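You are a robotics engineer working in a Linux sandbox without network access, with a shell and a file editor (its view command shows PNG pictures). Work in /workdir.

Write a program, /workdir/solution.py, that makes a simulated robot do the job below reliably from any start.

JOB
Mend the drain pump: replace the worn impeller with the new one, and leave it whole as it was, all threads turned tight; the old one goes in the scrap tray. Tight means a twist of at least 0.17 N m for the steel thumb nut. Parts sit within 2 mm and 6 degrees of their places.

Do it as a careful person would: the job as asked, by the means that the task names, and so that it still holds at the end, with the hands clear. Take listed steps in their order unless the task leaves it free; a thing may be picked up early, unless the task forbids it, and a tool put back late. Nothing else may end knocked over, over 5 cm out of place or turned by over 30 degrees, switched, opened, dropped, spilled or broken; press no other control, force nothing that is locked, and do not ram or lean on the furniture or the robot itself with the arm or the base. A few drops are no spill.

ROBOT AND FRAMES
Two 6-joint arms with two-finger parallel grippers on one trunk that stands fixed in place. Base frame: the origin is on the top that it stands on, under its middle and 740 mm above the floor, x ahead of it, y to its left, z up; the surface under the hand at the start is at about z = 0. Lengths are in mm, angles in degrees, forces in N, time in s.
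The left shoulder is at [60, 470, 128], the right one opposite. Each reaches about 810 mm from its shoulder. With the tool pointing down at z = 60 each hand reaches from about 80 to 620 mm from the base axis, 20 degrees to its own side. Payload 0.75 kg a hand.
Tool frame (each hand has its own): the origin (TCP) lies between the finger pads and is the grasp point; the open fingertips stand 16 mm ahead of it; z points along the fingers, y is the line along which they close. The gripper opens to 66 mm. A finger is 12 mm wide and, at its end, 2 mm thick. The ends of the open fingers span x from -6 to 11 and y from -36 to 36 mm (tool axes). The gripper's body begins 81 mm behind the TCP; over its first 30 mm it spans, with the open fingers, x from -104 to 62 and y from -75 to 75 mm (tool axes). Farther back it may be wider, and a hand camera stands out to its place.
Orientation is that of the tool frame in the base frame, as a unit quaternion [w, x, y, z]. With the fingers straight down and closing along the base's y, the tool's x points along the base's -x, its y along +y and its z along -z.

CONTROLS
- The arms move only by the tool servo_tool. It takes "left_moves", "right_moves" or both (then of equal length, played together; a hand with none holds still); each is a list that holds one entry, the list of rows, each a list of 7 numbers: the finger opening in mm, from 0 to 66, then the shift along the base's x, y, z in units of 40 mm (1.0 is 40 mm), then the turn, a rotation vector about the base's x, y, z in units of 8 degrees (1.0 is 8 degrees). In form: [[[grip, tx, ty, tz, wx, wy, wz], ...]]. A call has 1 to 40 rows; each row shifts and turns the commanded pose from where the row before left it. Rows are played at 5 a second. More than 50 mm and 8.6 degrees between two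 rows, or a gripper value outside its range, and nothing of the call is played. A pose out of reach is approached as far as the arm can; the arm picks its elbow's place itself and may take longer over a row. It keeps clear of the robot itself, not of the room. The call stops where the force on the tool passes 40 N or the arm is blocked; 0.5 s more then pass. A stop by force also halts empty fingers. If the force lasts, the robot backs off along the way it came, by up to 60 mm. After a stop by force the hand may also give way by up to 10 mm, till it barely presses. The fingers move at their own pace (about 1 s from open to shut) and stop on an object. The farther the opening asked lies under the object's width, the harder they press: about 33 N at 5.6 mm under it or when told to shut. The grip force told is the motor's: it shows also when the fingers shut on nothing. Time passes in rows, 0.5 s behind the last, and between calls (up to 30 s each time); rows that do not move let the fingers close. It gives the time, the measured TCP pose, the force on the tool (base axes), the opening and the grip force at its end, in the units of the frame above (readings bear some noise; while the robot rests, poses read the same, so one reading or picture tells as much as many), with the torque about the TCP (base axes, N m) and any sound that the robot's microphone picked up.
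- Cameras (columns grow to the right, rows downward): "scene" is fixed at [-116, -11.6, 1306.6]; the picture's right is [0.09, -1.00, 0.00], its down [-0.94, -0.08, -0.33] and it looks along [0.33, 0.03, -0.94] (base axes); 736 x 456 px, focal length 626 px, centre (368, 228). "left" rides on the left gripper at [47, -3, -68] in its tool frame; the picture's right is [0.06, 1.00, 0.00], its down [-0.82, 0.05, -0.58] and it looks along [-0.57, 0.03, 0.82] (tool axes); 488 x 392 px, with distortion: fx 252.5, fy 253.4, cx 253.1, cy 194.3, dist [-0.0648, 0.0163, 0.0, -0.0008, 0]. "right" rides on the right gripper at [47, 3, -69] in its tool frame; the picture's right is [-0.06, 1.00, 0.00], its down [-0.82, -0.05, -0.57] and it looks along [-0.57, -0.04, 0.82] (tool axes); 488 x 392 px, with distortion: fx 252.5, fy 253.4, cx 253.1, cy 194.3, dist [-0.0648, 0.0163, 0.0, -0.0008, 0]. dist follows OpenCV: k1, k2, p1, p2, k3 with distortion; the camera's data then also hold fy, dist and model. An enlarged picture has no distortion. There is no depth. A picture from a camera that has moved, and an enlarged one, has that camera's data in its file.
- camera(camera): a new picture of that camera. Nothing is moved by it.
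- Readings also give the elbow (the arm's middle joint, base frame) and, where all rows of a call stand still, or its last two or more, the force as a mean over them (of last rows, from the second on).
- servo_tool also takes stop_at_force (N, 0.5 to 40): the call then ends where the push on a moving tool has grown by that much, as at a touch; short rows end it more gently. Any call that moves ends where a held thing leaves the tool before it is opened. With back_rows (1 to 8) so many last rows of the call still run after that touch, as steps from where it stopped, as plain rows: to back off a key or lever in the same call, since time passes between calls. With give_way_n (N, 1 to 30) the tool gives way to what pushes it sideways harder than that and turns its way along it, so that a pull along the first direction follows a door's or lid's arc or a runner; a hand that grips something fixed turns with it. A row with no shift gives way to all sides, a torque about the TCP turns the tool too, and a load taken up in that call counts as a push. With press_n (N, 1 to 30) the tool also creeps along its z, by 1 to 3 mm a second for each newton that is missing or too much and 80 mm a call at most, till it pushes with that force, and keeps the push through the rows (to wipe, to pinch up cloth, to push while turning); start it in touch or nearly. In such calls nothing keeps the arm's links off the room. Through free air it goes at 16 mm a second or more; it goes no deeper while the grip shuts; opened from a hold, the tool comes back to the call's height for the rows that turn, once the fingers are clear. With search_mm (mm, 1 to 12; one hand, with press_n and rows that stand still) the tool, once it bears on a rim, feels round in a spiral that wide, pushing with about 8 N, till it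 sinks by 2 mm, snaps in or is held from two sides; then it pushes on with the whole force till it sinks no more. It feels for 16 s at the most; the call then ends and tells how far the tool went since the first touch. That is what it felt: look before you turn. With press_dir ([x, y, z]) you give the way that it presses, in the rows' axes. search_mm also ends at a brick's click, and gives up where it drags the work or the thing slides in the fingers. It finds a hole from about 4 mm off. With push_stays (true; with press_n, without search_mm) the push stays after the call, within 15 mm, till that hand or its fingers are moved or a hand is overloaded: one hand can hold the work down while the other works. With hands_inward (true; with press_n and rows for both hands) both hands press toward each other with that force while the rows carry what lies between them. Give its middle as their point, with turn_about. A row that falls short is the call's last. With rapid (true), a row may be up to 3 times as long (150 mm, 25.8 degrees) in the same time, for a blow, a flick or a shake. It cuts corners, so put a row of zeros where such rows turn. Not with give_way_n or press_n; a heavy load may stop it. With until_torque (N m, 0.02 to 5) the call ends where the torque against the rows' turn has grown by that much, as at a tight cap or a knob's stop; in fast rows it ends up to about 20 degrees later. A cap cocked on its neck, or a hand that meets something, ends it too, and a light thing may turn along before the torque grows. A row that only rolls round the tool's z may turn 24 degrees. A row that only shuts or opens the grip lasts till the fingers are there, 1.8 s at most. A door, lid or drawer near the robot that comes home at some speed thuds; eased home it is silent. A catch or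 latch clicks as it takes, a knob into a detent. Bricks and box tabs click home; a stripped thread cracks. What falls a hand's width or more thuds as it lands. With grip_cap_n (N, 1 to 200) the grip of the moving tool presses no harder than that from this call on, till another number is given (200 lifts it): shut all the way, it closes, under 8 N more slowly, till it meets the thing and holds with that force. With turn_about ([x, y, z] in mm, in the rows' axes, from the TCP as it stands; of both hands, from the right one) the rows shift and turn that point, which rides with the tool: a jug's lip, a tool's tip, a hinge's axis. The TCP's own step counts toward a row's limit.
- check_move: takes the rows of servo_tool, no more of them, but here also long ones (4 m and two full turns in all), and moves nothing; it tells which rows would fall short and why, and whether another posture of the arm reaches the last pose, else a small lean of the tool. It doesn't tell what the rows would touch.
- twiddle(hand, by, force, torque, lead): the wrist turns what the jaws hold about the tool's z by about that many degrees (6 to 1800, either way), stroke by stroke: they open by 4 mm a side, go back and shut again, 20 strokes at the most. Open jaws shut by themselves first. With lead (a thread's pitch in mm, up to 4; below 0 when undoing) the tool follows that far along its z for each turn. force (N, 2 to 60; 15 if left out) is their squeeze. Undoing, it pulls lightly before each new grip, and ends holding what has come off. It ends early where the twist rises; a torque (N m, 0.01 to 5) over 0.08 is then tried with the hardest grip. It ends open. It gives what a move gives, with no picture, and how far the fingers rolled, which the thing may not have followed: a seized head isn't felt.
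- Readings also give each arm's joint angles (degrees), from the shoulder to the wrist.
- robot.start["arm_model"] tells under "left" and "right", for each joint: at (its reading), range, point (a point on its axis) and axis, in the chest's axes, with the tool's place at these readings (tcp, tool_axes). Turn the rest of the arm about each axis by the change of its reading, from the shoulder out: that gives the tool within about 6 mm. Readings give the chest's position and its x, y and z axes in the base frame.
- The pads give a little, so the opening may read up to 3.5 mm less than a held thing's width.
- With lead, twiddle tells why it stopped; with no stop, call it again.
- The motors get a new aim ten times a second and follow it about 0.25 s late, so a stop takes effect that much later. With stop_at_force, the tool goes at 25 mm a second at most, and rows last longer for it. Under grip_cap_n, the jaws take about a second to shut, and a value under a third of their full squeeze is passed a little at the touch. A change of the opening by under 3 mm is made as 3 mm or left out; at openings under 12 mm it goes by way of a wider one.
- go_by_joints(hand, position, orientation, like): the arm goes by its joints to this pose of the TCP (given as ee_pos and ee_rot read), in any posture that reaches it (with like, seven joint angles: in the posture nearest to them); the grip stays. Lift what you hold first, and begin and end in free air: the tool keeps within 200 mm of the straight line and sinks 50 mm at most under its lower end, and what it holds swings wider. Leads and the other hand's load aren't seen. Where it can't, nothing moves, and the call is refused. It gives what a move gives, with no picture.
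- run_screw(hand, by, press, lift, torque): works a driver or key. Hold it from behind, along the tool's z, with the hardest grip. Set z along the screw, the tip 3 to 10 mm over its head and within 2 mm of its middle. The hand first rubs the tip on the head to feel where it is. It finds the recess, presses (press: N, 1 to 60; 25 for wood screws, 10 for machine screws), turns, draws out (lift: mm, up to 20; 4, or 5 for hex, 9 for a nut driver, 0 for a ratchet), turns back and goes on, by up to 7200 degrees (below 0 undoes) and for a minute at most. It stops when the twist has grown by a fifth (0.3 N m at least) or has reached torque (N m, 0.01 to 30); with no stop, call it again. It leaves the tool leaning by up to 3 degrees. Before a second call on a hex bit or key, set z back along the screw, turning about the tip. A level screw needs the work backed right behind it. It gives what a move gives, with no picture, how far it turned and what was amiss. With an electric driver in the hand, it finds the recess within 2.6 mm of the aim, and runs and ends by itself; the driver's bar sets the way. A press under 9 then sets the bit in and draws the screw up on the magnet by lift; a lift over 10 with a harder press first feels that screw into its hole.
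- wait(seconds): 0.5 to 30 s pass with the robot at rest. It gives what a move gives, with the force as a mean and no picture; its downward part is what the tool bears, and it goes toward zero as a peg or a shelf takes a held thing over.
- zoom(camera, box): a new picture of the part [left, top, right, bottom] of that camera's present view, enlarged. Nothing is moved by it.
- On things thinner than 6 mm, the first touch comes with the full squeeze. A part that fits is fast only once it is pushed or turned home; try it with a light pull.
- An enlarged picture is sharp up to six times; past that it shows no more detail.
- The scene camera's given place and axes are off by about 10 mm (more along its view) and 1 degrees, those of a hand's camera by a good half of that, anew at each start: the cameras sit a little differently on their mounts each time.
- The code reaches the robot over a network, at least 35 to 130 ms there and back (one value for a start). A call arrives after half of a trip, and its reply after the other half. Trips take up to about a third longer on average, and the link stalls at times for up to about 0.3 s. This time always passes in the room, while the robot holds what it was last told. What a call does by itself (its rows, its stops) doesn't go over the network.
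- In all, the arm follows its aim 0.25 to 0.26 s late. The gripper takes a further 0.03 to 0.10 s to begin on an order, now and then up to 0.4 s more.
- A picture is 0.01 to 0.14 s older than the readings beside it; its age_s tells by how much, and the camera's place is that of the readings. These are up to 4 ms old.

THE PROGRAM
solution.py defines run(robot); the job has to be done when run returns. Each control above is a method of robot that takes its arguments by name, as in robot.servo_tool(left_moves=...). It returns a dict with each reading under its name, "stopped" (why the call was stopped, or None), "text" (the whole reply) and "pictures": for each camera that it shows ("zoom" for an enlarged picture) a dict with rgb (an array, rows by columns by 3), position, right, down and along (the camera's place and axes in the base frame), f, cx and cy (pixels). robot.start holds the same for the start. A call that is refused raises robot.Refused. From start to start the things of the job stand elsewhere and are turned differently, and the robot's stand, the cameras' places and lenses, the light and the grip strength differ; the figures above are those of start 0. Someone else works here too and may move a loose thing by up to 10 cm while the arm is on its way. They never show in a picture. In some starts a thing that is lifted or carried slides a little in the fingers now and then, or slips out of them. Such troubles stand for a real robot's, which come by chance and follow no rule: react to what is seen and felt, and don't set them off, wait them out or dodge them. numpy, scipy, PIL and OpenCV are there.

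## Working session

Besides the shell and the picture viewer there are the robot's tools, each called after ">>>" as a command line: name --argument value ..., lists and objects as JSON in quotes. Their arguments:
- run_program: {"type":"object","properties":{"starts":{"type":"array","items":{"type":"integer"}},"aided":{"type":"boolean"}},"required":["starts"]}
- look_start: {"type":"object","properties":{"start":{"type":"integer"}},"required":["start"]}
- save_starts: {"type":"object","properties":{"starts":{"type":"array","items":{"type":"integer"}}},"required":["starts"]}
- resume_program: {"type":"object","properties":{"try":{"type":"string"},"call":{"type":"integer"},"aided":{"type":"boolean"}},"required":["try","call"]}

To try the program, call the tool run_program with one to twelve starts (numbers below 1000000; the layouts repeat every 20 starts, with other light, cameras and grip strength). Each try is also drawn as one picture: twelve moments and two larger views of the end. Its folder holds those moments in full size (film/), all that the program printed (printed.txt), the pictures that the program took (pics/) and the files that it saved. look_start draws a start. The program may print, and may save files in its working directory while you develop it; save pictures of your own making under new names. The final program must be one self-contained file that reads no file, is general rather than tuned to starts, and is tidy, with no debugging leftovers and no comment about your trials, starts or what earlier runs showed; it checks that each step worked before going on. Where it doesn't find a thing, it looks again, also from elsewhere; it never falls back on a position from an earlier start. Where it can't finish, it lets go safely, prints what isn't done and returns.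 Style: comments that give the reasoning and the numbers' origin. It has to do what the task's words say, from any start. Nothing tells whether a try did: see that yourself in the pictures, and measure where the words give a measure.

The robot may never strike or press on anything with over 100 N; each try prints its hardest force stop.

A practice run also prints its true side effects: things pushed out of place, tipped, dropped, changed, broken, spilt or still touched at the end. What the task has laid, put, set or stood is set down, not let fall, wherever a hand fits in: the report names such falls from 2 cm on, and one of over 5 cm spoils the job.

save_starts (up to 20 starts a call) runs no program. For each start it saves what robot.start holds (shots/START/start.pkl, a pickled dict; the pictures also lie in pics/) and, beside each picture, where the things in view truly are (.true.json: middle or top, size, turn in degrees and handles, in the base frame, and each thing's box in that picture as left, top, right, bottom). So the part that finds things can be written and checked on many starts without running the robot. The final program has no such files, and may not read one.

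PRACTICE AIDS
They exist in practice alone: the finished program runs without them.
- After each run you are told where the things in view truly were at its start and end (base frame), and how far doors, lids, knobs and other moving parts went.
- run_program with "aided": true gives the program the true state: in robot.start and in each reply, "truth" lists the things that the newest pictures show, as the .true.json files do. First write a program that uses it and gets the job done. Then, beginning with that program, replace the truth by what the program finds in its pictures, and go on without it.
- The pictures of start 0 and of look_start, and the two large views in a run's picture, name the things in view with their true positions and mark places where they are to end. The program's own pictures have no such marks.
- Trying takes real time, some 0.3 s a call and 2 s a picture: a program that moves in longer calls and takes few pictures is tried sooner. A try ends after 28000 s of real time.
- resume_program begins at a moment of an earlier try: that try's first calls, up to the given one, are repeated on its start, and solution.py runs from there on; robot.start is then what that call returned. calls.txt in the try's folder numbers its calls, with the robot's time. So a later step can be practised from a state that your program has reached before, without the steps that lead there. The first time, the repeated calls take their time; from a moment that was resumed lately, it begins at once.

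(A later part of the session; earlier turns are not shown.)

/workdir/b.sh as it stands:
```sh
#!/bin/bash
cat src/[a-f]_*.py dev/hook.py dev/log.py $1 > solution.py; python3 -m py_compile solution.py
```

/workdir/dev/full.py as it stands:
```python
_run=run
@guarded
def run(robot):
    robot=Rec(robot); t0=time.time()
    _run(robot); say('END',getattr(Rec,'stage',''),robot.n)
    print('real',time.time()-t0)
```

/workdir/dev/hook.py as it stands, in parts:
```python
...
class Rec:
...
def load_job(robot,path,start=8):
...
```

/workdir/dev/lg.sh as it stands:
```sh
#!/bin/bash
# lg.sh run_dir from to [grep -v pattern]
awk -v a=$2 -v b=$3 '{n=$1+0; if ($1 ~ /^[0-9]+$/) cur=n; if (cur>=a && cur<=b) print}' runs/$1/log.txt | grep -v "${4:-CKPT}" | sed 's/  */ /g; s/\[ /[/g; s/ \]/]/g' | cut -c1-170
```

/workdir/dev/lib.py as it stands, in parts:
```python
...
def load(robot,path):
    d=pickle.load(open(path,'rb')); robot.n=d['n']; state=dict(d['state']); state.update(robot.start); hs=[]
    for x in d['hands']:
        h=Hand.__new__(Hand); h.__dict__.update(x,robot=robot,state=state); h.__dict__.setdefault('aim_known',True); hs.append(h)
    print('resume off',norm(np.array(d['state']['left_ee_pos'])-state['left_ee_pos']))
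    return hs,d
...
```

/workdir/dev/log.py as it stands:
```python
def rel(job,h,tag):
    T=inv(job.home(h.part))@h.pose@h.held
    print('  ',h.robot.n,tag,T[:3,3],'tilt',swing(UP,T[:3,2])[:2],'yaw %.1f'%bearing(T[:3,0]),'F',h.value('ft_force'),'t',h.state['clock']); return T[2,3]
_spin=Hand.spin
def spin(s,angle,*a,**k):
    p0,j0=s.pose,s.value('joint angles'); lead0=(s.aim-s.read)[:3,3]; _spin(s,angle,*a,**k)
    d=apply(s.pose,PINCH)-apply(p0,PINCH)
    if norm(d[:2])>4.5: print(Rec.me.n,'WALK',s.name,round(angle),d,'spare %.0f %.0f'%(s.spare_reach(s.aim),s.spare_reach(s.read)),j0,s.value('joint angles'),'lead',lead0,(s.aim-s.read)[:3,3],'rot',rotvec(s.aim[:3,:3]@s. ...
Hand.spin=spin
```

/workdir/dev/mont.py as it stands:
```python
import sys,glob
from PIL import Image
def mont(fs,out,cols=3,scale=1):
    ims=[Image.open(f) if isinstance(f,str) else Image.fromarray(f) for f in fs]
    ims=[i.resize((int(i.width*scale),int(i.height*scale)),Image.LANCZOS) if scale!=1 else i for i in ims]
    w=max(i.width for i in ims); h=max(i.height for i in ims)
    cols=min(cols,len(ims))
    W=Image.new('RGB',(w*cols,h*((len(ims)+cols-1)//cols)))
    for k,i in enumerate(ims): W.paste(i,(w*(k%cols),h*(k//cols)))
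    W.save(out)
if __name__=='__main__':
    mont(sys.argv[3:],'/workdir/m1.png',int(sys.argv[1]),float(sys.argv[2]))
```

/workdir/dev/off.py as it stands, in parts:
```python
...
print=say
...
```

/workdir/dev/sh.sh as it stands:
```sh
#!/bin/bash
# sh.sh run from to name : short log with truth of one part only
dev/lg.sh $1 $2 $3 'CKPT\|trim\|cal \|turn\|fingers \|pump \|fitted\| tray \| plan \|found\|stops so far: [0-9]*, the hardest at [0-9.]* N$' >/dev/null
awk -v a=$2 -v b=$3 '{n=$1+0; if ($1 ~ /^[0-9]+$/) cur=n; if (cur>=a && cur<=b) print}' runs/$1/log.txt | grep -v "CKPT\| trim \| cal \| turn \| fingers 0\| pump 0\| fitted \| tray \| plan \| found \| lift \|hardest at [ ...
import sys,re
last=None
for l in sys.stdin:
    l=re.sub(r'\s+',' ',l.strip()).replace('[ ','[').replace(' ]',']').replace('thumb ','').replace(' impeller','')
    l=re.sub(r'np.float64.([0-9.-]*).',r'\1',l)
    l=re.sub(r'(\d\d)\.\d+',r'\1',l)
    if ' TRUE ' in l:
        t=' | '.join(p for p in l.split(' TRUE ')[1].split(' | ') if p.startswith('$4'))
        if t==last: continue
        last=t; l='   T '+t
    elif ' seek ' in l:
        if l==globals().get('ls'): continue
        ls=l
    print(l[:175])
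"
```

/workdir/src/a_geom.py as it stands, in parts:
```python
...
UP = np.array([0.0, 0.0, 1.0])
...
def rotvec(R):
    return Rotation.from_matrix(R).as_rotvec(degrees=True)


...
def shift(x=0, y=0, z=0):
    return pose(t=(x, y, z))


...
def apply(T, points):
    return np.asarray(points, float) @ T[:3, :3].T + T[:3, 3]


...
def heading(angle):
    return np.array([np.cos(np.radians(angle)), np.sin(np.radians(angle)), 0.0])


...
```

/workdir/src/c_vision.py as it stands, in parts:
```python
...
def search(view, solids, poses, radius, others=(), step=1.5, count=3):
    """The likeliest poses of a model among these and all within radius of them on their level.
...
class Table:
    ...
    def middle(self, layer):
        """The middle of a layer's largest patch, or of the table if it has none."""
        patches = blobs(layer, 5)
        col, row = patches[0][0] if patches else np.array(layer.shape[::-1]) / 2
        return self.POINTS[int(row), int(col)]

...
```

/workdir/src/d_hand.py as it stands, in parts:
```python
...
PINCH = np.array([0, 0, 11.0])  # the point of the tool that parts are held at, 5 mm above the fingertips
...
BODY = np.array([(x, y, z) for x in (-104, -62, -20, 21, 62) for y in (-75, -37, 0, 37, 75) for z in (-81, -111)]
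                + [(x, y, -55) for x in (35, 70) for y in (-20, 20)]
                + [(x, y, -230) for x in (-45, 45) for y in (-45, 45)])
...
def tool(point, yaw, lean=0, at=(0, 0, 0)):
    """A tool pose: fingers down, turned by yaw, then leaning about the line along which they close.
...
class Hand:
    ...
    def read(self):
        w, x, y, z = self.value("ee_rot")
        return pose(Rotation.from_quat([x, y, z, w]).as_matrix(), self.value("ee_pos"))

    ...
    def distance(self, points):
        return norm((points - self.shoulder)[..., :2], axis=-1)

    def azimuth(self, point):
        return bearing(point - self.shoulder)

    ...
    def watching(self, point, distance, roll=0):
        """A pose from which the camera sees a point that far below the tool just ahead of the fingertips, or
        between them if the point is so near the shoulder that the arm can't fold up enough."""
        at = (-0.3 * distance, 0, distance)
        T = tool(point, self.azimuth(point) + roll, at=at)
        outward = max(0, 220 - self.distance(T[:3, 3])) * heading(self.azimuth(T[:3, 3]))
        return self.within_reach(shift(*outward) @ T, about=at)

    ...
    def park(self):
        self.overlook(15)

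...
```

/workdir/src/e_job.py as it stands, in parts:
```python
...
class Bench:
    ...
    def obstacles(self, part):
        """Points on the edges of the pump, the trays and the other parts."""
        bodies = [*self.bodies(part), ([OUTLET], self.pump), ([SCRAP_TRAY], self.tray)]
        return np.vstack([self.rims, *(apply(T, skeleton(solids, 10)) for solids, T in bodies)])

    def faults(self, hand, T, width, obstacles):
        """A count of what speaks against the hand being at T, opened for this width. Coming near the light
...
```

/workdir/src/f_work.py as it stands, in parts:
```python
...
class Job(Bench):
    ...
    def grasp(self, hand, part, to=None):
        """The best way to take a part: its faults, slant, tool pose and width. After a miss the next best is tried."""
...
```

>>> run_program --starts '[55,75,47,57,41,42,43,44,46,49]' --aided true

```text
start 55: the program ran to its end; ended at 1043 s after 744 calls; force stops 0; side effects: none; picture: runs/042_start55/film.png
truly, at the start (base frame, mm): pump motor middle [402.0, -40.0, 56.0], turned -118.0 degrees; new impeller middle [308.0, 298.0, 18.0], turned -98.0 degrees; lint strainer middle [399.0, -38.0, 95.0], turned -118.0 degrees; pump cover middle [399.0, -38.0, 113.0], turned -118.0 degrees; steel thumb nut middle [427.0, 15.0, 103.0], turned -118.0 degrees; steel thumb nut middle [371.0, -91.0, 103.0], turned -118.0 degrees; scrap tray top [367.0, -261.0, 4.0], turned -59.0 degrees; scrap tray middle [367.0, -261.0, 18.0], turned -59.0 degrees; pump leaflet middle [608.0, 30.0, 133.0], turned -89.0 degrees; pump parts tray middle [307.0, 359.0, 8.0], turned -98.0 degrees
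truly, at the end (base frame, mm): pump motor middle [400.0, -33.0, 56.0], turned -113.0 degrees; new impeller middle [397.0, -32.0, 82.0], turned -161.0 degrees; lint strainer middle [396.0, -32.0, 95.0], turned -109.0 degrees; pump cover middle [395.0, -32.0, 113.0], turned -114.0 degrees; steel thumb nut middle [420.0, 23.0, 103.0], turned -123.0 degrees; steel thumb nut middle [373.0, -87.0, 103.0], turned 74.0 degrees; worn impeller middle [366.0, -262.0, 18.0], turned -134.0 degrees; scrap tray top [367.0, -261.0, 4.0], turned -59.0 degrees; pump parts tray middle [307.0, 359.0, 8.0], turned -98.0 degrees; scrap tray middle [367.0, -261.0, 18.0], turned -59.0 degrees
MISHAP 205 thumb nut has left fingers  set_aside>put_down>go>play
MISHAP 305 worn impeller has left fingers  scrap>put_down>move>play
MISHAP 419 a finger lands on something beside cover  put_on>fetch>take>reach_for
The pump is mended.
END (11, 'scrap', 'worn impeller') 744

start 75: the program ran to its end; ended at 876 s after 629 calls; force stops 0; side effects: none; picture: runs/042_start75/film.png
truly, at the start (base frame, mm): pump motor middle [402.0, -40.0, 56.0], turned -118.0 degrees; new impeller middle [308.0, 298.0, 18.0], turned -98.0 degrees; lint strainer middle [399.0, -38.0, 95.0], turned -118.0 degrees; pump cover middle [399.0, -38.0, 113.0], turned -118.0 degrees; steel thumb nut middle [427.0, 15.0, 103.0], turned -118.0 degrees; steel thumb nut middle [371.0, -91.0, 103.0], turned -118.0 degrees; scrap tray top [367.0, -261.0, 4.0], turned -59.0 degrees; scrap tray middle [367.0, -261.0, 18.0], turned -59.0 degrees; pump leaflet middle [608.0, 30.0, 133.0], turned -89.0 degrees; pump parts tray middle [307.0, 359.0, 8.0], turned -98.0 degrees
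truly, at the end (base frame, mm): pump motor middle [399.0, -37.0, 56.0], turned -117.0 degrees; lint strainer middle [396.0, -35.0, 95.0], turned -116.0 degrees; pump cover middle [395.0, -36.0, 113.0], turned 63.0 degrees; steel thumb nut middle [423.0, 18.0, 103.0], turned -19.0 degrees; steel thumb nut middle [369.0, -89.0, 103.0], turned -74.0 degrees; worn impeller middle [362.0, -261.0, 18.0], turned -132.0 degrees; scrap tray top [367.0, -261.0, 4.0], turned -59.0 degrees; pump parts tray middle [307.0, 359.0, 8.0], turned -98.0 degrees; scrap tray middle [367.0, -261.0, 18.0], turned -59.0 degrees
MISHAP 441 left hand is stopped: stopped in row 13 (left hand): held thing left tool; comm
The pump is mended.
END (11, 'scrap', 'worn impeller') 629

start 47: the program ran to its end; ended at 936 s after 682 calls; force stops 0; side effects: none; picture: runs/042_start47/film.png
truly, at the start (base frame, mm): pump motor middle [379.0, -63.0, 56.0], turned -45.0 degrees; new impeller middle [348.0, 277.0, 18.0], turned -98.0 degrees; lint strainer middle [376.0, -65.0, 95.0], turned -45.0 degrees; pump cover middle [376.0, -65.0, 113.0], turned -45.0 degrees; steel thumb nut middle [334.0, -23.0, 103.0], turned -45.0 degrees; steel thumb nut middle [419.0, -107.0, 103.0], turned -45.0 degrees; scrap tray top [417.0, -267.0, 4.0], turned -100.0 degrees; scrap tray middle [417.0, -267.0, 18.0], turned -100.0 degrees; pump leaflet middle [627.0, 4.0, 133.0], turned -90.0 degrees; pump parts tray middle [346.0, 337.0, 8.0], turned -98.0 degrees
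truly, at the end (base frame, mm): pump motor middle [367.0, -64.0, 56.0], turned -50.0 degrees; new impeller middle [364.0, -66.0, 82.0], turned -164.0 degrees; lint strainer middle [364.0, -66.0, 95.0], turned -54.0 degrees; pump cover middle [363.0, -67.0, 113.0], turned -50.0 degrees; steel thumb nut middle [326.0, -20.0, 103.0], turned -24.0 degrees; steel thumb nut middle [403.0, -112.0, 103.0], turned 40.0 degrees; worn impeller middle [415.0, -264.0, 18.0], turned -72.0 degrees; scrap tray top [417.0, -267.0, 4.0], turned -100.0 degrees; pump parts tray middle [346.0, 337.0, 8.0], turned -98.0 degrees; scrap tray middle [417.0, -267.0, 18.0], turned -100.0 degrees
MISHAP 107 right hand is stopped: stopped in row 8 (right hand): held thing left tool; com
The pump is mended.
END (11, 'scrap', 'worn impeller') 682

start 57: the program ran to its end; ended at 1268 s after 853 calls; force stops 0; side effects: none; picture: runs/042_start57/film.png
truly, at the start (base frame, mm): pump motor middle [375.0, 42.0, 56.0], turned -79.0 degrees; new impeller middle [310.0, 300.0, 18.0], turned -96.0 degrees; lint strainer middle [371.0, 42.0, 95.0], turned -79.0 degrees; pump cover middle [371.0, 42.0, 113.0], turned -79.0 degrees; steel thumb nut middle [360.0, 100.0, 103.0], turned -79.0 degrees; steel thumb nut middle [383.0, -17.0, 103.0], turned -79.0 degrees; scrap tray top [331.0, -180.0, 4.0], turned -99.0 degrees; scrap tray middle [331.0, -180.0, 18.0], turned -99.0 degrees; pump parts tray middle [306.0, 360.0, 8.0], turned -96.0 degrees; pump leaflet middle [601.0, 17.0, 133.0], turned -85.0 degrees
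truly, at the end (base frame, mm): pump motor middle [375.0, 43.0, 56.0], turned -77.0 degrees; new impeller middle [310.0, 300.0, 18.0], turned -96.0 degrees; lint strainer middle [361.0, 397.0, 17.0], turned -37.0 degrees; pump cover middle [503.0, 320.0, 24.0], turned 94.0 degrees; steel thumb nut middle [220.0, 146.0, 9.0], turned 29.0 degrees; steel thumb nut middle [221.0, -126.0, 9.0], turned 62.0 degrees; worn impeller middle [84.0, -45.0, 14.0], turned -105.0 degrees; scrap tray top [331.0, -180.0, 4.0], turned -99.0 degrees; pump parts tray middle [306.0, 360.0, 8.0], turned -96.0 degrees; scrap tray middle [331.0, -180.0, 18.0], turned -99.0 degrees
MISHAP 272 worn impeller is not where it was  scrap>fetch>take>reach_for>see
MISHAP 364 worn impeller is not to be found  recover>find_loose
MISHAP 454 worn impeller is not to be found  recover>find_loose
MISHAP 552 worn impeller is not to be found  recover>find_loose
MISHAP 655 worn impeller is not to be found  recover>find_loose
MISHAP 749 worn impeller is not to be found  recover>find_loose
MISHAP 850 worn impeller is not to be found  recover>find_loose
Giving up, as the worn impeller is not to be found.
Not done: put the worn impeller in the scrap tray; fit the new impeller; fit the strainer; fit the cover; screw the thumb nut tight; screw the thumb nut tight; see that the worn impeller is still in the scrap tray.
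END (5, 'scrap', 'worn impeller') 853

start 41: the program ran to its end; ended at 828 s after 589 calls; force stops 0; side effects: none; picture: runs/042_start41/film.png
truly, at the start (base frame, mm): pump motor middle [185.0, -84.0, 56.0], turned -98.0 degrees; new impeller middle [310.0, 265.0, 18.0], turned -90.0 degrees; pump cover middle [182.0, -84.0, 113.0], turned -98.0 degrees; steel thumb nut middle [190.0, -25.0, 103.0], turned -98.0 degrees; steel thumb nut middle [174.0, -143.0, 103.0], turned -98.0 degrees; scrap tray top [298.0, -265.0, 4.0], turned -94.0 degrees; scrap tray middle [298.0, -265.0, 18.0], turned -94.0 degrees; pump parts tray middle [300.0, 325.0, 8.0], turned -90.0 degrees; pump leaflet middle [530.0, -114.0, 133.0], turned -84.0 degrees
truly, at the end (base frame, mm): pump motor middle [180.0, -92.0, 56.0], turned -101.0 degrees; new impeller middle [177.0, -91.0, 82.0], turned -79.0 degrees; pump cover middle [176.0, -91.0, 113.0], turned -101.0 degrees; steel thumb nut middle [188.0, -32.0, 103.0], turned -4.0 degrees; steel thumb nut middle [165.0, -150.0, 103.0], turned -14.0 degrees; worn impeller middle [297.0, -263.0, 18.0], turned -129.0 degrees; scrap tray top [298.0, -265.0, 4.0], turned -94.0 degrees; pump parts tray middle [300.0, 325.0, 8.0], turned -90.0 degrees; scrap tray middle [298.0, -265.0, 18.0], turned -94.0 degrees; pump leaflet middle [530.0, -114.0, 133.0], turned -84.0 degrees
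The pump is mended.
END (11, 'scrap', 'worn impeller') 589

start 42: the program ran to its end; ended at 858 s after 598 calls; force stops 0; side effects: none; picture: runs/042_start42/film.png
truly, at the start (base frame, mm): pump motor middle [370.0, 9.0, 56.0], turned -125.0 degrees; new impeller middle [357.0, 299.0, 18.0], turned -83.0 degrees; lint strainer middle [367.0, 11.0, 95.0], turned -125.0 degrees; pump cover middle [367.0, 11.0, 113.0], turned -125.0 degrees; steel thumb nut middle [402.0, 60.0, 103.0], turned -125.0 degrees; steel thumb nut middle [333.0, -38.0, 103.0], turned -125.0 degrees; scrap tray top [418.0, -198.0, 4.0], turned -92.0 degrees; scrap tray middle [418.0, -198.0, 18.0], turned -92.0 degrees; pump parts tray middle [339.0, 358.0, 8.0], turned -83.0 degrees; pump leaflet middle [605.0, 37.0, 133.0], turned -91.0 degrees
truly, at the end (base frame, mm): pump motor middle [368.0, 11.0, 56.0], turned -123.0 degrees; new impeller middle [364.0, 13.0, 82.0], turned -112.0 degrees; lint strainer middle [365.0, 13.0, 95.0], turned -55.0 degrees; pump cover middle [365.0, 14.0, 113.0], turned -123.0 degrees; steel thumb nut middle [397.0, 63.0, 103.0], turned -32.0 degrees; steel thumb nut middle [332.0, -38.0, 103.0], turned -15.0 degrees; worn impeller middle [416.0, -198.0, 18.0], turned -141.0 degrees; scrap tray top [418.0, -198.0, 4.0], turned -92.0 degrees; pump parts tray middle [339.0, 358.0, 8.0], turned -83.0 degrees; scrap tray middle [418.0, -198.0, 18.0], turned -92.0 degrees
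The pump is mended.
END (11, 'scrap', 'worn impeller') 598

start 43: the program ran to its end; ended at 851 s after 594 calls; force stops 0; side effects: none; picture: runs/042_start43/film.png
truly, at the start (base frame, mm): pump motor middle [328.0, 104.0, 56.0], turned -115.0 degrees; new impeller middle [329.0, 341.0, 18.0], turned -94.0 degrees; lint strainer middle [324.0, 105.0, 95.0], turned -115.0 degrees; pump cover middle [324.0, 105.0, 113.0], turned -115.0 degrees; steel thumb nut middle [350.0, 160.0, 103.0], turned -115.0 degrees; steel thumb nut middle [299.0, 51.0, 103.0], turned -115.0 degrees; scrap tray top [406.0, -217.0, 4.0], turned -109.0 degrees; pump parts tray middle [324.0, 401.0, 8.0], turned -94.0 degrees; scrap tray middle [406.0, -217.0, 18.0], turned -109.0 degrees; pump leaflet middle [606.0, 120.0, 133.0], turned -95.0 degrees
truly, at the end (base frame, mm): pump motor middle [322.0, 107.0, 56.0], turned -116.0 degrees; new impeller middle [319.0, 109.0, 82.0], turned -131.0 degrees; pump cover middle [319.0, 110.0, 113.0], turned -117.0 degrees; steel thumb nut middle [345.0, 163.0, 103.0], turned -14.0 degrees; steel thumb nut middle [292.0, 55.0, 103.0], turned -15.0 degrees; worn impeller middle [405.0, -216.0, 18.0], turned 147.0 degrees; scrap tray top [406.0, -217.0, 4.0], turned -109.0 degrees; pump parts tray middle [324.0, 401.0, 8.0], turned -94.0 degrees; scrap tray middle [406.0, -217.0, 18.0], turned -109.0 degrees
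The pump is mended.
END (11, 'scrap', 'worn impeller') 594

start 44: the program ran to its end; ended at 857 s after 619 calls; force stops 0; side effects: none; picture: runs/042_start44/film.png
truly, at the start (base frame, mm): pump motor middle [338.0, -33.0, 56.0], turned -42.0 degrees; new impeller middle [345.0, 230.0, 18.0], turned -70.0 degrees; lint strainer middle [336.0, -35.0, 95.0], turned -42.0 degrees; pump cover middle [336.0, -35.0, 113.0], turned -42.0 degrees; steel thumb nut middle [291.0, 5.0, 103.0], turned -42.0 degrees; steel thumb nut middle [381.0, -75.0, 103.0], turned -42.0 degrees; scrap tray top [373.0, -282.0, 4.0], turned -75.0 degrees; scrap tray middle [373.0, -282.0, 18.0], turned -75.0 degrees; pump parts tray middle [315.0, 283.0, 8.0], turned -70.0 degrees; pump leaflet middle [612.0, -52.0, 133.0], turned -89.0 degrees
truly, at the end (base frame, mm): pump motor middle [322.0, -55.0, 56.0], turned -41.0 degrees; new impeller middle [320.0, -58.0, 82.0], turned -155.0 degrees; lint strainer middle [320.0, -58.0, 95.0], turned 4.0 degrees; pump cover middle [319.0, -57.0, 113.0], turned -41.0 degrees; steel thumb nut middle [275.0, -18.0, 103.0], turned 53.0 degrees; steel thumb nut middle [366.0, -97.0, 103.0], turned 43.0 degrees; worn impeller middle [372.0, -281.0, 18.0], turned -68.0 degrees; scrap tray top [373.0, -282.0, 4.0], turned -75.0 degrees; scrap tray middle [373.0, -282.0, 18.0], turned -75.0 degrees; pump parts tray middle [315.0, 283.0, 8.0], turned -70.0 degrees
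The pump is mended.
END (11, 'scrap', 'worn impeller') 619

start 46: the program ran to its end; ended at 870 s after 633 calls; force stops 0; side effects: none; picture: runs/042_start46/film.png
truly, at the start (base frame, mm): pump motor middle [322.0, 83.0, 56.0], turned -99.0 degrees; new impeller middle [366.0, 278.0, 18.0], turned -88.0 degrees; lint strainer middle [319.0, 84.0, 95.0], turned -99.0 degrees; pump cover middle [319.0, 84.0, 113.0], turned -99.0 degrees; steel thumb nut middle [328.0, 143.0, 103.0], turned -99.0 degrees; steel thumb nut middle [309.0, 25.0, 103.0], turned -99.0 degrees; scrap tray top [321.0, -227.0, 4.0], turned -63.0 degrees; pump parts tray middle [354.0, 338.0, 8.0], turned -88.0 degrees; scrap tray middle [321.0, -227.0, 18.0], turned -63.0 degrees; pump leaflet middle [595.0, -46.0, 133.0], turned -96.0 degrees
truly, at the end (base frame, mm): pump motor middle [316.0, 83.0, 56.0], turned -104.0 degrees; new impeller middle [313.0, 84.0, 82.0], turned -130.0 degrees; lint strainer middle [313.0, 84.0, 95.0], turned -104.0 degrees; pump cover middle [313.0, 83.0, 113.0], turned -104.0 degrees; steel thumb nut middle [327.0, 142.0, 103.0], turned -14.0 degrees; steel thumb nut middle [298.0, 25.0, 103.0], turned -33.0 degrees; worn impeller middle [320.0, -227.0, 18.0], turned -157.0 degrees; scrap tray top [321.0, -227.0, 4.0], turned -63.0 degrees; pump parts tray middle [354.0, 338.0, 8.0], turned -88.0 degrees; scrap tray middle [321.0, -227.0, 18.0], turned -63.0 degrees
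The pump is mended.
END (11, 'scrap', 'worn impeller') 633

start 49: the program ran to its end; ended at 959 s after 616 calls; force stops 0; side effects: none; picture: runs/042_start49/film.png
truly, at the start (base frame, mm): pump motor middle [312.0, 50.0, 56.0], turned -109.0 degrees; new impeller middle [307.0, 282.0, 18.0], turned -90.0 degrees; lint strainer middle [308.0, 51.0, 95.0], turned -109.0 degrees; pump cover middle [308.0, 51.0, 113.0], turned -109.0 degrees; steel thumb nut middle [328.0, 108.0, 103.0], turned -109.0 degrees; steel thumb nut middle [289.0, -6.0, 103.0], turned -109.0 degrees; scrap tray top [262.0, -210.0, 4.0], turned -99.0 degrees; scrap tray middle [262.0, -210.0, 18.0], turned -99.0 degrees; pump parts tray middle [297.0, 342.0, 8.0], turned -90.0 degrees; pump leaflet middle [558.0, -10.0, 133.0], turned -86.0 degrees
truly, at the end (base frame, mm): pump motor middle [305.0, 54.0, 56.0], turned -109.0 degrees; new impeller middle [301.0, 55.0, 82.0], turned -118.0 degrees; pump cover middle [301.0, 56.0, 113.0], turned -109.0 degrees; steel thumb nut middle [321.0, 112.0, 103.0], turned -9.0 degrees; steel thumb nut middle [283.0, -2.0, 103.0], turned -132.0 degrees; worn impeller middle [264.0, -213.0, 18.0], turned 173.0 degrees; scrap tray top [262.0, -210.0, 4.0], turned -99.0 degrees; pump parts tray middle [297.0, 342.0, 8.0], turned -90.0 degrees; scrap tray middle [262.0, -210.0, 18.0], turned -99.0 degrees
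The pump is mended.
END (11, 'scrap', 'worn impeller') 616
```

```bash
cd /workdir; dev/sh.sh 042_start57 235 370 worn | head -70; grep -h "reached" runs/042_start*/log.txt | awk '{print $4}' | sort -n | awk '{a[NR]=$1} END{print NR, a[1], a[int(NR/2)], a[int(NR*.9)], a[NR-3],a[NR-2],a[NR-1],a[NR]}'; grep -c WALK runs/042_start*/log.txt
```

```text
237 386 held 0.69 [0.81 -0.19 11] [0.1 -3.37 0.]
   T worn 372 43 82 -77 0
237 386 spot [368. 400. 4.] 0 25 3.37 0.13 left True
239 390 held 0.95 [-0.92 -0.04 11] [-0.32 -1.2 0.]
240 391 down 13 [1.1 -1. 0.1]
241 392 down -0.72 [-0.2 -1.5 1.9]
244 395 loose strainer 0.83 [366 397. 1.71] [-0.28 0.83 -2.29] 0.24
=== STAGE 5 scrap worn 244 395
244 395 grasp left 0 0 15 0.0 0.0
249 403 reached 3.7
250 405 gripped -0.2
251 408 pull 0.9 [1. -0.8 -2.7]
252 411 pull 4.68 [1.9 -1.2 -2.2]
253 414 pull 8.48 [-0.7 1.8 -2.3]
254 417 pull 12 [1.2 -1.3 -0.6]
255 420 pull 13 [-1. 0.4 -0.8]
256 423 pull 16 [0.9 -0.9 -0.5]
260 427 held 0.84 [0.72 -0.71 10] [0.76 -0.23 0.]
   T worn 371 44 122 -77 1
260 427 spot [160. -0. 0.] 0 25 0.8 0.64 right True
262 430 held 0.83 [-0.12 0.09 11] [0.39 -0.2 0.]
263 431 down 11 [-0.1 -0.5 1.3]
264 433 down 1.76 [-0.1 1.3 10]
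267 436 loose worn 0.88 [155 -3.24 2.47] [-1.29 -0.5 2.47] 0.28
267 436 grasp right 0.0 0 15 0.0 0.0
270 445 loose worn 0.96 [155 -4.97 2.01] [-0.22 -1.73 -0.46] 0.35
272 446 loose worn 0.12 [151 -11 1.4] [-3.91 -6.8 -0.61] 0.49
MISHAP 272 the worn is not where it was do>scrap>fetch>take>reach_for>see
   T worn 106 -32 14 -102 0
Looking again, as the worn is not where it was.
   T 
   T worn 84 -45 14 -105 0
291 478 seek worn [86 -48 0.] [86 -46 14] 0.55 0.53 133 [(0, 130), (25, 110), (25, 50), (135, 50), (15, 40)]
293 480 seek worn [276 -158 4.]
294 480 seek worn [341 -103 0.]
295 480 seek worn [422 -116 0.]
296 480 seek worn [155 -4.97 0.]
300 492 seek worn [287 -96 0.]
301 492 seek worn [520 258 0.]
302 492 seek worn [375 42 88.]
303 492 seek worn [375 42 112.]
304 492 seek worn [375 42 0.]
305 492 seek worn [375 42 48.]
306 492 seek worn [375 42 132.]
310 507 seek worn [85 -51 0.] [86 -48 15] 0.77 0.29 137 [(0, 140), (15, 90), (175, 80), (15, 80), (115, 60)]
312 510 seek worn [287 -98 0.]
313 510 seek worn [272 -170 0.]
314 510 seek worn [267 -245 4.]
315 510 seek worn [314 -256 4.]
316 510 seek worn [351 -261 4.]
319 517 seek worn [303 -83 0.]
320 517 seek worn [276 -129 0.]
321 517 seek worn [312 -85 0.]
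322 517 seek worn [408 -109 4.]
323 517 seek worn [287 -256 0.]
324 517 seek worn [404 -155 4.]
327 524 seek worn [208 -126 0.]
328 524 seek worn [276 -189 0.]
329 524 seek worn [344 -264 0.]
332 530 seek worn [285 -98 0.]
333 530 seek worn [270 -169 0.]
334 530 seek worn [264 -245 0.]
338 538 seek worn [88 -32 0.] [86 -38 14] 0.27 0.56 136 [(0, 140), (15, 50), (10, 50), (175, 40), (180, 30)]
340 540 seek worn [272 -174 0.]
341 540 seek worn [340 290 4.]
342 540 seek worn [336 314 4.]
343 540 seek worn [390 -300 0.]
   T 
346 547 seek worn [327 -11 0.]
347 547 seek worn [303 112 0.]
146 -2.0 0.6 3.2 6.4 6.5 9.1 17.9
runs/042_start41/log.txt:0
runs/042_start42/log.txt:0
runs/042_start43/log.txt:0
runs/042_start44/log.txt:2
runs/042_start46/log.txt:1
runs/042_start47/log.txt:0
runs/042_start49/log.txt:0
runs/042_start55/log.txt:2
runs/042_start57/log.txt:0
runs/042_start75/log.txt:0
```

```bash
cd /workdir && dev/sh.sh 042_start55 405 440 cover | head -30; echo; grep -B14 -A3 "MISHAP" runs/042_start75/log.txt | grep -v TRUE | cut -c1-250; echo;  grep -B14 -A3 "MISHAP" runs/042_start47/log.txt | grep -v TRUE| cut -c1-250
```

```text
405 600 ease 1.32 [-0.17 1.12] [-3.5 -3. 1.2] 7 2.44 0
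406 601 ease -1.27 [-0.53 0.42] [-2.4 -0.5 6.3] 5.32 5.17 0
407 602 ease -1.46 [-0.63 0.28] [-4.7 -4.8 3.2] 0 4.98 1
=== STAGE 8 put_on cover 411 606
411 606 grasp right 0.0 0 29 -72 4.0
413 610 loose cover 0.92 [255 -146 -0.23] [-0.56 -0.43 -0.65] 0.11
418 614 loose cover 0.9 [264 -136 0.21] [8.58 10 0.45] 0.07
419 616 reached 17
MISHAP 419 a finger lands on something beside the cover do>put_on>fetch>take>reach_for
   T cover 280 -122 24 -177 0
Looking again, as a finger lands on something beside the cover.
   T cover 276 -128 24 -176 0
437 642 seek cover [267 -125 0.] [273 -124 23] -0.42 0.5 455 [(0, 450), (130, 150), (180, 150), (175, 150), (125, 140)]

411 588 pump 0.95 [ 0.3  -0.34  0.19] [ 0.04 -0.    0.04]
411 588 fitted thumb nut 0.9 [-0.22 -0.07  5.83] 0.22
414 596 turn 330 22.9 0.06 [ 3.1 -3.9  3.1]
416 598 pump 0.94 [ 0.1   0.34 -0.18] [0.03 0.08 0.86]
416 598 fitted thumb nut 0.93 [-0.08  0.03  5.11] 0.12
419 606 turn 330 22.9 0.04 [ 1.7 -3.7  4.3]
421 608 pump 0.94 [0.16 0.11 0.18] [-0.06 -0.02  0.48]
421 608 fitted thumb nut 0.96 [-0.08 -0.01  4.23] 0.07
428 615 trim 5 [-0.43  0.58 -6.09] [-0.   -0.28 -0.73]
430 621 turn 330 22.9 0.05 [ 1.1 -2.4  1.7]
432 623 pump 0.95 [-1.02  0.6  -0.29] [ 0.14  0.06 -0.44]
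432 623 fitted thumb nut 0.95 [-0.18  0.02  3.31] 0.17
439 630 trim 5 [ 0.04 -0.97 -3.62] [-0.55 -0.46 -0.65]
   [441 servo_tool] stopped in row 13 (left hand): the held thing left the tool; the commanded pose is now the measured one
MISHAP 441 the left hand is stopped: stopped in row 13 (left hand): the held thing left the tool; the commanded pose is now the measured one do>screw_on>run_down>turn>spin>spin>play
Looking again, as the left hand is stopped: stopped in row 13 (left hand): the held thing left the tool; the commanded pose is now the measured one.
447 648 found 0.79 [392.02 -30.52  29.97] [394.13 -31.01  -0.16] -115.76 0.15

89 150 trim 3 [-1.87  0.45  2.54] [ 0.2  -0.1   0.64]
91 TRUTH pump motor [379. -63.  56. -45.   0.] -> [375. -64.  56. -42.   0.]
91 155 turn -330 22.8 -0.08 [-1.5  1.   0.6]
93 158 pump 0.88 [-0.95 -0.22 -0.1 ] [ 0.01 -0.01  0.58]
93 158 fitted thumb nut 0.94 [-0.05  0.06  4.34] 0.17
96 166 turn -330 22.8 -0.09 [ 0.1  2.5 -4.2]
98 168 pump 0.89 [-0.29  0.11  0.03] [-0.    0.03  0.22]
98 168 fitted thumb nut 0.95 [-0.11  0.04  5.37] 0.23
101 176 turn -330 22.8 -0.04 [1.3 3.  1.1]
103 178 pump 0.89 [-0.12  0.05  0.11] [-0.03  0.   -0.14]
103 178 fitted thumb nut 0.96 [-0.33  0.13  6.19] 0.1
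105 181 trim 1 [-3.31  0.02  0.38] [ 0.14 -0.01  0.37]
107 TRUTH pump motor [375. -64.  56. -42.   0.] -> [377. -55.  56. -48.   0.]
   [107 servo_tool] stopped in row 8 (right hand): the held thing left the tool; the commanded pose is now the measured one
MISHAP 107 the right hand is stopped: stopped in row 8 (right hand): the held thing left the tool; the commanded pose is now the measured one do>set_aside>unscrew>turn>spin>spin>play
Looking again, as the right hand is stopped: stopped in row 8 (right hand): the held thing left the tool; the commanded pose is now the measured one.
113 196 found 0.93 [369.99 -72.02  30.2 ] [370.61 -64.18   0.4 ] -47.96 0.13
```

```bash
cd /workdir && ls runs/042_start57/film | head -20; ls runs/042_start57/v | grep -i "029[01]"; python3 dev/mont.py 2 0.8 runs/042_start57/v/0291_seek.jpg $(ls runs/042_start57/film/* | sed -n 6p)
```

```text
00_0s.png
01_41s.png
02_99s.png
03_143s.png
04_207s.png
05_287s.png
06_446s.png
07_615s.png
08_763s.png
09_894s.png
10_1103s.png
11_1268s.png
0291_seek.jpg
0291_seek.pkl
```

View /workdir/m1.png

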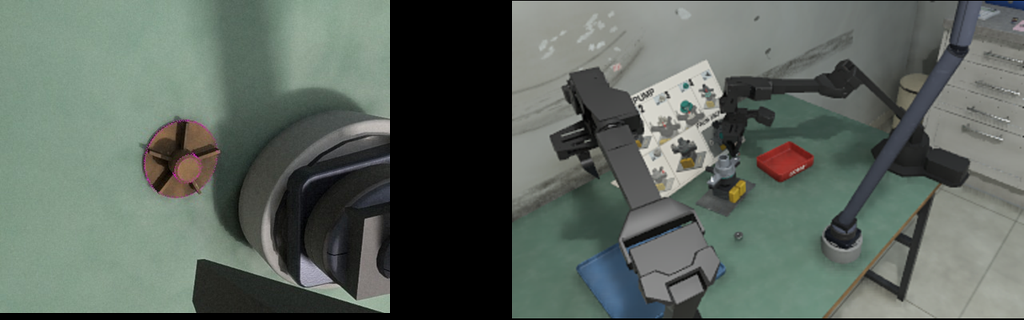

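```bash
cd /workdir && cat dev/off.py dev/ed.py && cat > dev/t15.py <<'EOF'
exec(open('/workdir/dev/off.py').read())
def note(*a,**k): pass
class R: pass
n=57
r=R(); r.start=pickle.load(open('/workdir/shots/%d/start.pkl'%(n%20),'rb')); print=lambda *a:0
job,_=load_job(r,'/workdir/runs/042_start57/ck_5.pkl',n); print=say
for part in (job.worn,job.nuts[0]):
  part.fitted=False
  for xy in ((84,-45),(85,0),(70,-60),(40,-80),(110,0),(130,20),(60,200),(40,300),(150,330),(200,470),(640,-250),(560,0),(400,-600)):
    part.pose=shift(*xy); ob=job.obstacles(part); mid=part.middle(part.pose); s=''
    for h in job.hands:
        if h.distance(mid)>700: continue
        g=job.grasp(h,part)
        w=[min(job.faults(h,h.watching(mid,d,side*roll),66,ob) for d in (100,130,170,220) for roll in (70,100,40,15)) for side in (1,-1)]
        s+=' | %s grasp %.1f slant %s watch %s'%(h.name,g[0],g[1],np.round(w))
    print(part.name,xy,s)
EOF
python3 dev/t15.py 2>&1 | cut -c1-200
```

```text
import sys,glob
exec(''.join(open(f).read() for f in sorted(glob.glob('/workdir/src/[a-f]_*.py'))+['/workdir/dev/hook.py']))
print=say
def loadview(f):
    d=pickle.load(open(f,'rb')); v=View.__new__(View); v.__dict__.update(d); v.image=cv2.GaussianBlur(16*np.sqrt(v.rgb.astype(np.float32)+4),(0,0),0.7); v.unclaimed=np.ones(v.rgb.shape[:2],np.float32); return v
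def sub(f,a,b):
    f='/workdir/'+f; s=open(f).read(); assert s.count(a)==1,(f,a[:60],s.count(a)); open(f,'w').write(s.replace(a,b))
def between(f,a,b,new):
    f='/workdir/'+f; s=open(f).read(); assert s.count(a)==1,(f,a[:60],s.count(a)); i=s.index(a); j=s.index(b,i+1); open(f,'w').write(s[:i]+new+s[j:])
worn impeller (84, -45)  | left grasp 0.0 slant -42 watch [1800.  600.] | right grasp 0.0 slant -35 watch [ 600. 1100.]
worn impeller (85, 0)  | left grasp 0.0 slant -42 watch [1300.  600.] | right grasp 0.0 slant -42 watch [ 600. 1300.]
worn impeller (70, -60)  | left grasp 50.0 slant 0 watch [1700.  800.] | right grasp 0.0 slant -42 watch [400. 900.]
worn impeller (40, -80)  | left grasp 50.0 slant 0 watch [1500. 1300.] | right grasp 50.0 slant 0 watch [600. 600.]
worn impeller (110, 0)  | left grasp 0.0 slant -28 watch [1100.  200.] | right grasp 0.0 slant -28 watch [ 200. 1100.]
worn impeller (130, 20)  | left grasp 0.0 slant -14 watch [400.   0.] | right grasp 0.0 slant -14 watch [  0. 600.]
worn impeller (60, 200)  | left grasp 0.0 slant 0 watch [0. 0.] | right grasp 0.7 slant -42 watch [100. 400.]
worn impeller (40, 300)  | left grasp 50.0 slant 0 watch [0. 0.]
worn impeller (150, 330)  | left grasp 50.0 slant 0 watch [0. 0.]
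worn impeller (200, 470)  | left grasp 50.0 slant 0 watch [0. 0.]
worn impeller (640, -250)  | right grasp 0.0 slant -35 watch [0. 1.]
worn impeller (560, 0)  | left grasp 36.0 slant -42 watch [0. 0.] | right grasp 33.0 slant -42 watch [0. 0.]
worn impeller (400, -600)  | right grasp 17.0 slant -42 watch [18. 19.]
thumb nut (84, -45)  | left grasp 0.0 slant 42 watch [1800.  600.] | right grasp 0.0 slant -35 watch [ 600. 1100.]
thumb nut (85, 0)  | left grasp 50.0 slant 0 watch [1300.  600.] | right grasp 50.0 slant 0 watch [ 600. 1300.]
thumb nut (70, -60)  | left grasp 50.0 slant 0 watch [1700.  800.] | right grasp 50.0 slant 0 watch [400. 900.]
thumb nut (40, -80)  | left grasp 50.0 slant 0 watch [1500. 1300.] | right grasp 50.0 slant 0 watch [600. 600.]
thumb nut (110, 0)  | left grasp 0.0 slant -28 watch [1100.  200.] | right grasp 0.0 slant -28 watch [ 200. 1100.]
thumb nut (130, 20)  | left grasp 0.0 slant -14 watch [400.   0.] | right grasp 0.0 slant -14 watch [  0. 600.]
thumb nut (60, 200)  | left grasp 0.0 slant 0 watch [0. 0.] | right grasp 0.0 slant 28 watch [100. 400.]
thumb nut (40, 300)  | left grasp 50.0 slant 0 watch [0. 0.]
thumb nut (150, 330)  | left grasp 50.0 slant 0 watch [0. 0.]
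thumb nut (200, 470)  | left grasp 50.0 slant 0 watch [0. 0.]
thumb nut (640, -250)  | right grasp 0.0 slant -35 watch [0. 2.]
thumb nut (560, 0)  | left grasp 39.0 slant 35 watch [0. 1.] | right grasp 28.5 slant 35 watch [2. 0.]
thumb nut (400, -600)  | right grasp 50.0 slant 0 watch [18. 19.]
```

```bash
cd /workdir && python3 -c "
import pickle,numpy as np
s=pickle.load(open('shots/17/start.pkl','rb')); a=s['arm_model']['left']
for k in a: print(k,np.round(a[k],1).tolist())
print(s['left_joint angles'], s['left_ee_pos'], s['left_elbow'])
for n in range(20):
    s=pickle.load(open('shots/%d/start.pkl'%n,'rb')); print(np.round(s['pictures']['scene']['position']).tolist(),end=' ')
"; grep -h " spot " runs/042_*/log.txt runs/038_*/log.txt | python3 -c "
import sys,re,numpy as np
P=np.array([[float(x) for x in re.search(r'\[(.*?)\]',l).group(1).split()] for l in sys.stdin])
print(); print('pole',np.sort(np.round(np.hypot(P[:,0],P[:,1])))[:30]); print('shoulder',np.sort(np.round(np.hypot(P[:,0]-60,np.abs(P[:,1])-470)))[:30],len(P))"; grep -h WALK runs/042*/log.txt | cut -c1-330
```

```text
at [50.0, 6.2, 0.0, 80.1, 0.1, 94.9, 49.8]
range [[-175.0, 175.0], [-104.0, 70.0], [0.0, 0.0], [2.0, 178.0], [-175.0, 175.0], [-105.0, 126.0], [-175.0, 175.0]]
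point [[60.0, 470.0, -48.0], [60.0, 470.0, 0.0], [60.0, 470.0, 0.0], [119.0, 399.7, 291.8], [247.2, 246.7, 304.7], [311.3, 170.2, 311.1], [309.7, 171.9, 206.4]]
axis [[0.0, 0.0, -1.0], [0.8, 0.6, 0.0], [0.0, 0.0, 0.0], [0.8, 0.6, 0.0], [-0.6, 0.8, -0.1], [0.8, 0.6, -0.0], [0.0, -0.0, 1.0]]

pole [148. 151. 152. 158. 158. 158. 160. 160. 160. 160. 160. 160. 160. 160.
 160. 160. 160. 161. 161. 163. 172. 179. 195. 209. 215. 215. 215. 215.
 215. 215.]
shoulder [257. 265. 269. 270. 277. 285. 289. 300. 311. 313. 316. 316. 318. 318.
 323. 326. 326. 331. 335. 335. 340. 341. 341. 341. 341. 341. 341. 346.
 346. 346.] 116
542 WALK right 330 [ 3.15 -3.34  0.  ] spare 62 61 [52.7, 28.7, 0.0, 68.9, -2.1, 82.4, -165.7] [52.2, 28.8, 0.0, 68.8, -2.1, 82.8, 163.2] lead [ 0.23  3.15 11.33] [-2.92  6.46 10.41] rot [ 2.04 -1.41 -0.93] [-1.2 -3.7  0.2]
555 WALK right 330 [ 0.76 -4.62 -0.05] spare 66 65 [52.3, 28.5, 0.0, 70.3, -2.0, 81.2, -166.2] [51.8, 28.3, 0.0, 70.6, -1.8, 81.7, 162.9] lead [ 0.1   0.   14.36] [-0.75  4.61 13.55] rot [ 1.98 -1.73 -0.92] [-0.7 -0.7  0.4]
544 WALK left -165 [ 5.96  0.38 -0.38] spare 52 53 [61.2, 30.7, 0.0, 65.6, 0.9, 83.8, -164.2] [60.8, 30.7, 0.0, 65.6, 0.4, 83.0, -0.7] lead [ 7.06 -0.58  9.73] [ 1.26 -1.08 10.13] rot [-1.18 -0.41  0.86] [-0.6  0.6 -0.5]
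693 WALK right -165 [ 0.63 -5.13  7.14] spare 40 52 [52.3, 30.9, 0.0, 68.1, -3.4, 82.0, 1.1] [51.4, 31.7, 0.0, 65.4, -1.9, 86.2, -164.6] lead [10.4  11.31 20.1 ] [ 9.29 16.48 13.23] rot [ 1.8  -2.54  1.14] [-3.8 -4.7 -0.9]
699 WALK right -165 [ 1.79 -5.23  7.92] spare 40 51 [52.4, 30.9, 0.0, 67.8, -3.3, 82.3, 1.1] [51.3, 31.7, 0.0, 65.1, -1.8, 86.4, -164.5] lead [10.89 10.57 20.78] [ 8.62 15.84 13.14] rot [ 1.69 -2.58  1.37] [-3.7 -4.7 -0.4]Traceback (most recent call last):
  File "<string>", line 4, in <module>
    for k in a: print(k,np.round(a[k],1).tolist())
                        ~~~~~~~~^^^^^^^^
    return _wrapfunc(a, 'round', decimals=decimals, out=out)
    return _wrapit(obj, method, *args, **kwds)
    result = getattr(arr, method)(*args, **kwds)
numpy._core._exceptions._UFuncOutputCastingError: Cannot cast ufunc 'multiply' output from dtype('float64') to dtype('bool') with casting rule 'same_kind'
```

```bash
cd /workdir && cat > dev/e41.py <<'EOF'
@guarded
def run(robot):
    robot=Rec(robot); job=Job(robot); h=job.right
    job.left.park(); h.park()
    def chk(T):
        rows=[];last=h.aim
        for G in (shift(z=150)@T,T):
            rows.append([40.,*((G[:3,3]-last[:3,3])/40).tolist(),*(rotvec(G[:3,:3]@last[:3,:3].T)/8).tolist()]); last=G
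        return ' '.join(robot.r.check_move(right_moves=[rows])['text'].split())[:150]
    for d in (110,140,170):
        for az in (10,70):
            for roll in (0,90):
                print(d,az,roll,chk(tool(h.shoulder*[1,1,0]+d*heading(az)+15*UP,az+roll)))
    for xy in ((84,-45),(85,0),(110,0),(50,-80)):
        p=np.r_[xy,20.]
        for roll,lean in ((0,0),(-90,0),(60,0),(-100,-20)):
            T=tool(p,h.azimuth(p)+roll,lean,PINCH)
            print(xy,roll,lean,'body %.0f'%norm(apply(T,BODY)[:,:2],axis=1).min(),chk(T))
EOF
./b.sh dev/e41.py
```

```text
(no output)
```

>>> run_program --starts '[57]' --aided true

```text
start 57: the program ran to its end; ended at 11 s after 32 calls; force stops 0; side effects: none; picture: runs/043_start57/film.png
truly, at the start (base frame, mm): pump motor middle [375.0, 42.0, 56.0], turned -79.0 degrees; new impeller middle [310.0, 300.0, 18.0], turned -96.0 degrees; lint strainer middle [371.0, 42.0, 95.0], turned -79.0 degrees; pump cover middle [371.0, 42.0, 113.0], turned -79.0 degrees; steel thumb nut middle [360.0, 100.0, 103.0], turned -79.0 degrees; steel thumb nut middle [383.0, -17.0, 103.0], turned -79.0 degrees; scrap tray top [331.0, -180.0, 4.0], turned -99.0 degrees; scrap tray middle [331.0, -180.0, 18.0], turned -99.0 degrees; pump parts tray middle [306.0, 360.0, 8.0], turned -96.0 degrees; pump leaflet middle [601.0, 17.0, 133.0], turned -85.0 degrees
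truly, at the end (base frame, mm): pump motor middle [375.0, 42.0, 56.0], turned -79.0 degrees; new impeller middle [310.0, 300.0, 18.0], turned -96.0 degrees; lint strainer middle [371.0, 42.0, 95.0], turned -79.0 degrees; pump cover middle [371.0, 42.0, 113.0], turned -79.0 degrees; steel thumb nut middle [360.0, 100.0, 103.0], turned -79.0 degrees; steel thumb nut middle [383.0, -17.0, 103.0], turned -79.0 degrees; scrap tray top [331.0, -180.0, 4.0], turned -99.0 degrees; pump parts tray middle [306.0, 360.0, 8.0], turned -96.0 degrees; scrap tray middle [331.0, -180.0, 18.0], turned -99.0 degrees
```

```bash
cd /workdir && cut -c1-200 runs/043_start57/log.txt; ./b.sh dev/full.py
```

```text
110 10 0 right hand would fall short: row 2 (row 2: the arm would meet the robot's body; short by 91.0 mm and 0.0 degrees; no clear posture reaches the last po
110 10 90 right hand would fall short: row 2 (row 2: the arm would meet the robot's body; short by 89.0 mm and 0.0 degrees; no clear posture reaches the last po
110 70 0 right hand would fall short: row 2 (row 2: the arm would meet the robot's body; short by 92.0 mm and 0.0 degrees; no clear posture reaches the last po
110 70 90 right hand would fall short: row 2 (row 2: the arm would meet the robot's body; short by 92.0 mm and 0.0 degrees; no clear posture reaches the last po
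140 10 0 every row is in reach
140 10 90 right hand would fall short: row 2 (row 2: the arm would meet the robot's body; short by 87.0 mm and 0.0 degrees; no clear posture reaches the last po
140 70 0 right hand would fall short: row 2 (row 2: the arm would meet the robot's body; short by 4.0 mm and 0.0 degrees; no clear posture reaches the last pos
140 70 90 right hand would fall short: row 2 (row 2: the arm would meet the robot's body; short by 86.0 mm and 0.0 degrees; no clear posture reaches the last po
170 10 0 every row is in reach
170 10 90 right hand would fall short: row 2 (row 2: the arm would meet the robot's body; short by 32.0 mm and 0.0 degrees; no clear posture reaches the last po
170 70 0 every row is in reach
170 70 90 every row is in reach
(84, -45) 0 0 body 23 right hand would fall short: row 2 (row 2: the arm would meet the robot's body; short by 17.0 mm and 0.0 degrees; no clear posture reaches the last po
(84, -45) -90 0 body 25 every row is in reach
(84, -45) 60 0 body 12 right hand would fall short: row 2 (row 2: the arm would meet the robot's body; short by 72.0 mm and 0.0 degrees; no clear posture reaches the last po
(84, -45) -100 -20 body 49 every row is in reach
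(85, 0) 0 0 body 19 right hand would fall short: row 2 (row 2: the arm would meet the robot's body; short by 36.0 mm and 0.0 degrees; no clear posture reaches the last po
(85, 0) -90 0 body 21 every row is in reach
(85, 0) 60 0 body 13 every row is in reach
(85, 0) -100 -20 body 40 every row is in reach
(110, 0) 0 0 body 36 every row is in reach
(110, 0) -90 0 body 40 every row is in reach
(110, 0) 60 0 body 18 every row is in reach
(110, 0) -100 -20 body 63 every row is in reach
(50, -80) 0 0 body 22 every row is in reach
(50, -80) -90 0 body 15 right hand would fall short: row 2 (row 2: the arm would meet the robot's body; short by 21.0 mm and 0.0 degrees; no clear posture reaches the last po
(50, -80) 60 0 body 22 right hand would fall short: row 2 (row 2: the arm would meet the robot's body; short by 128.0 mm and 0.0 degrees; no clear posture reaches the last p
(50, -80) -100 -20 body 35 every row is in reach
```

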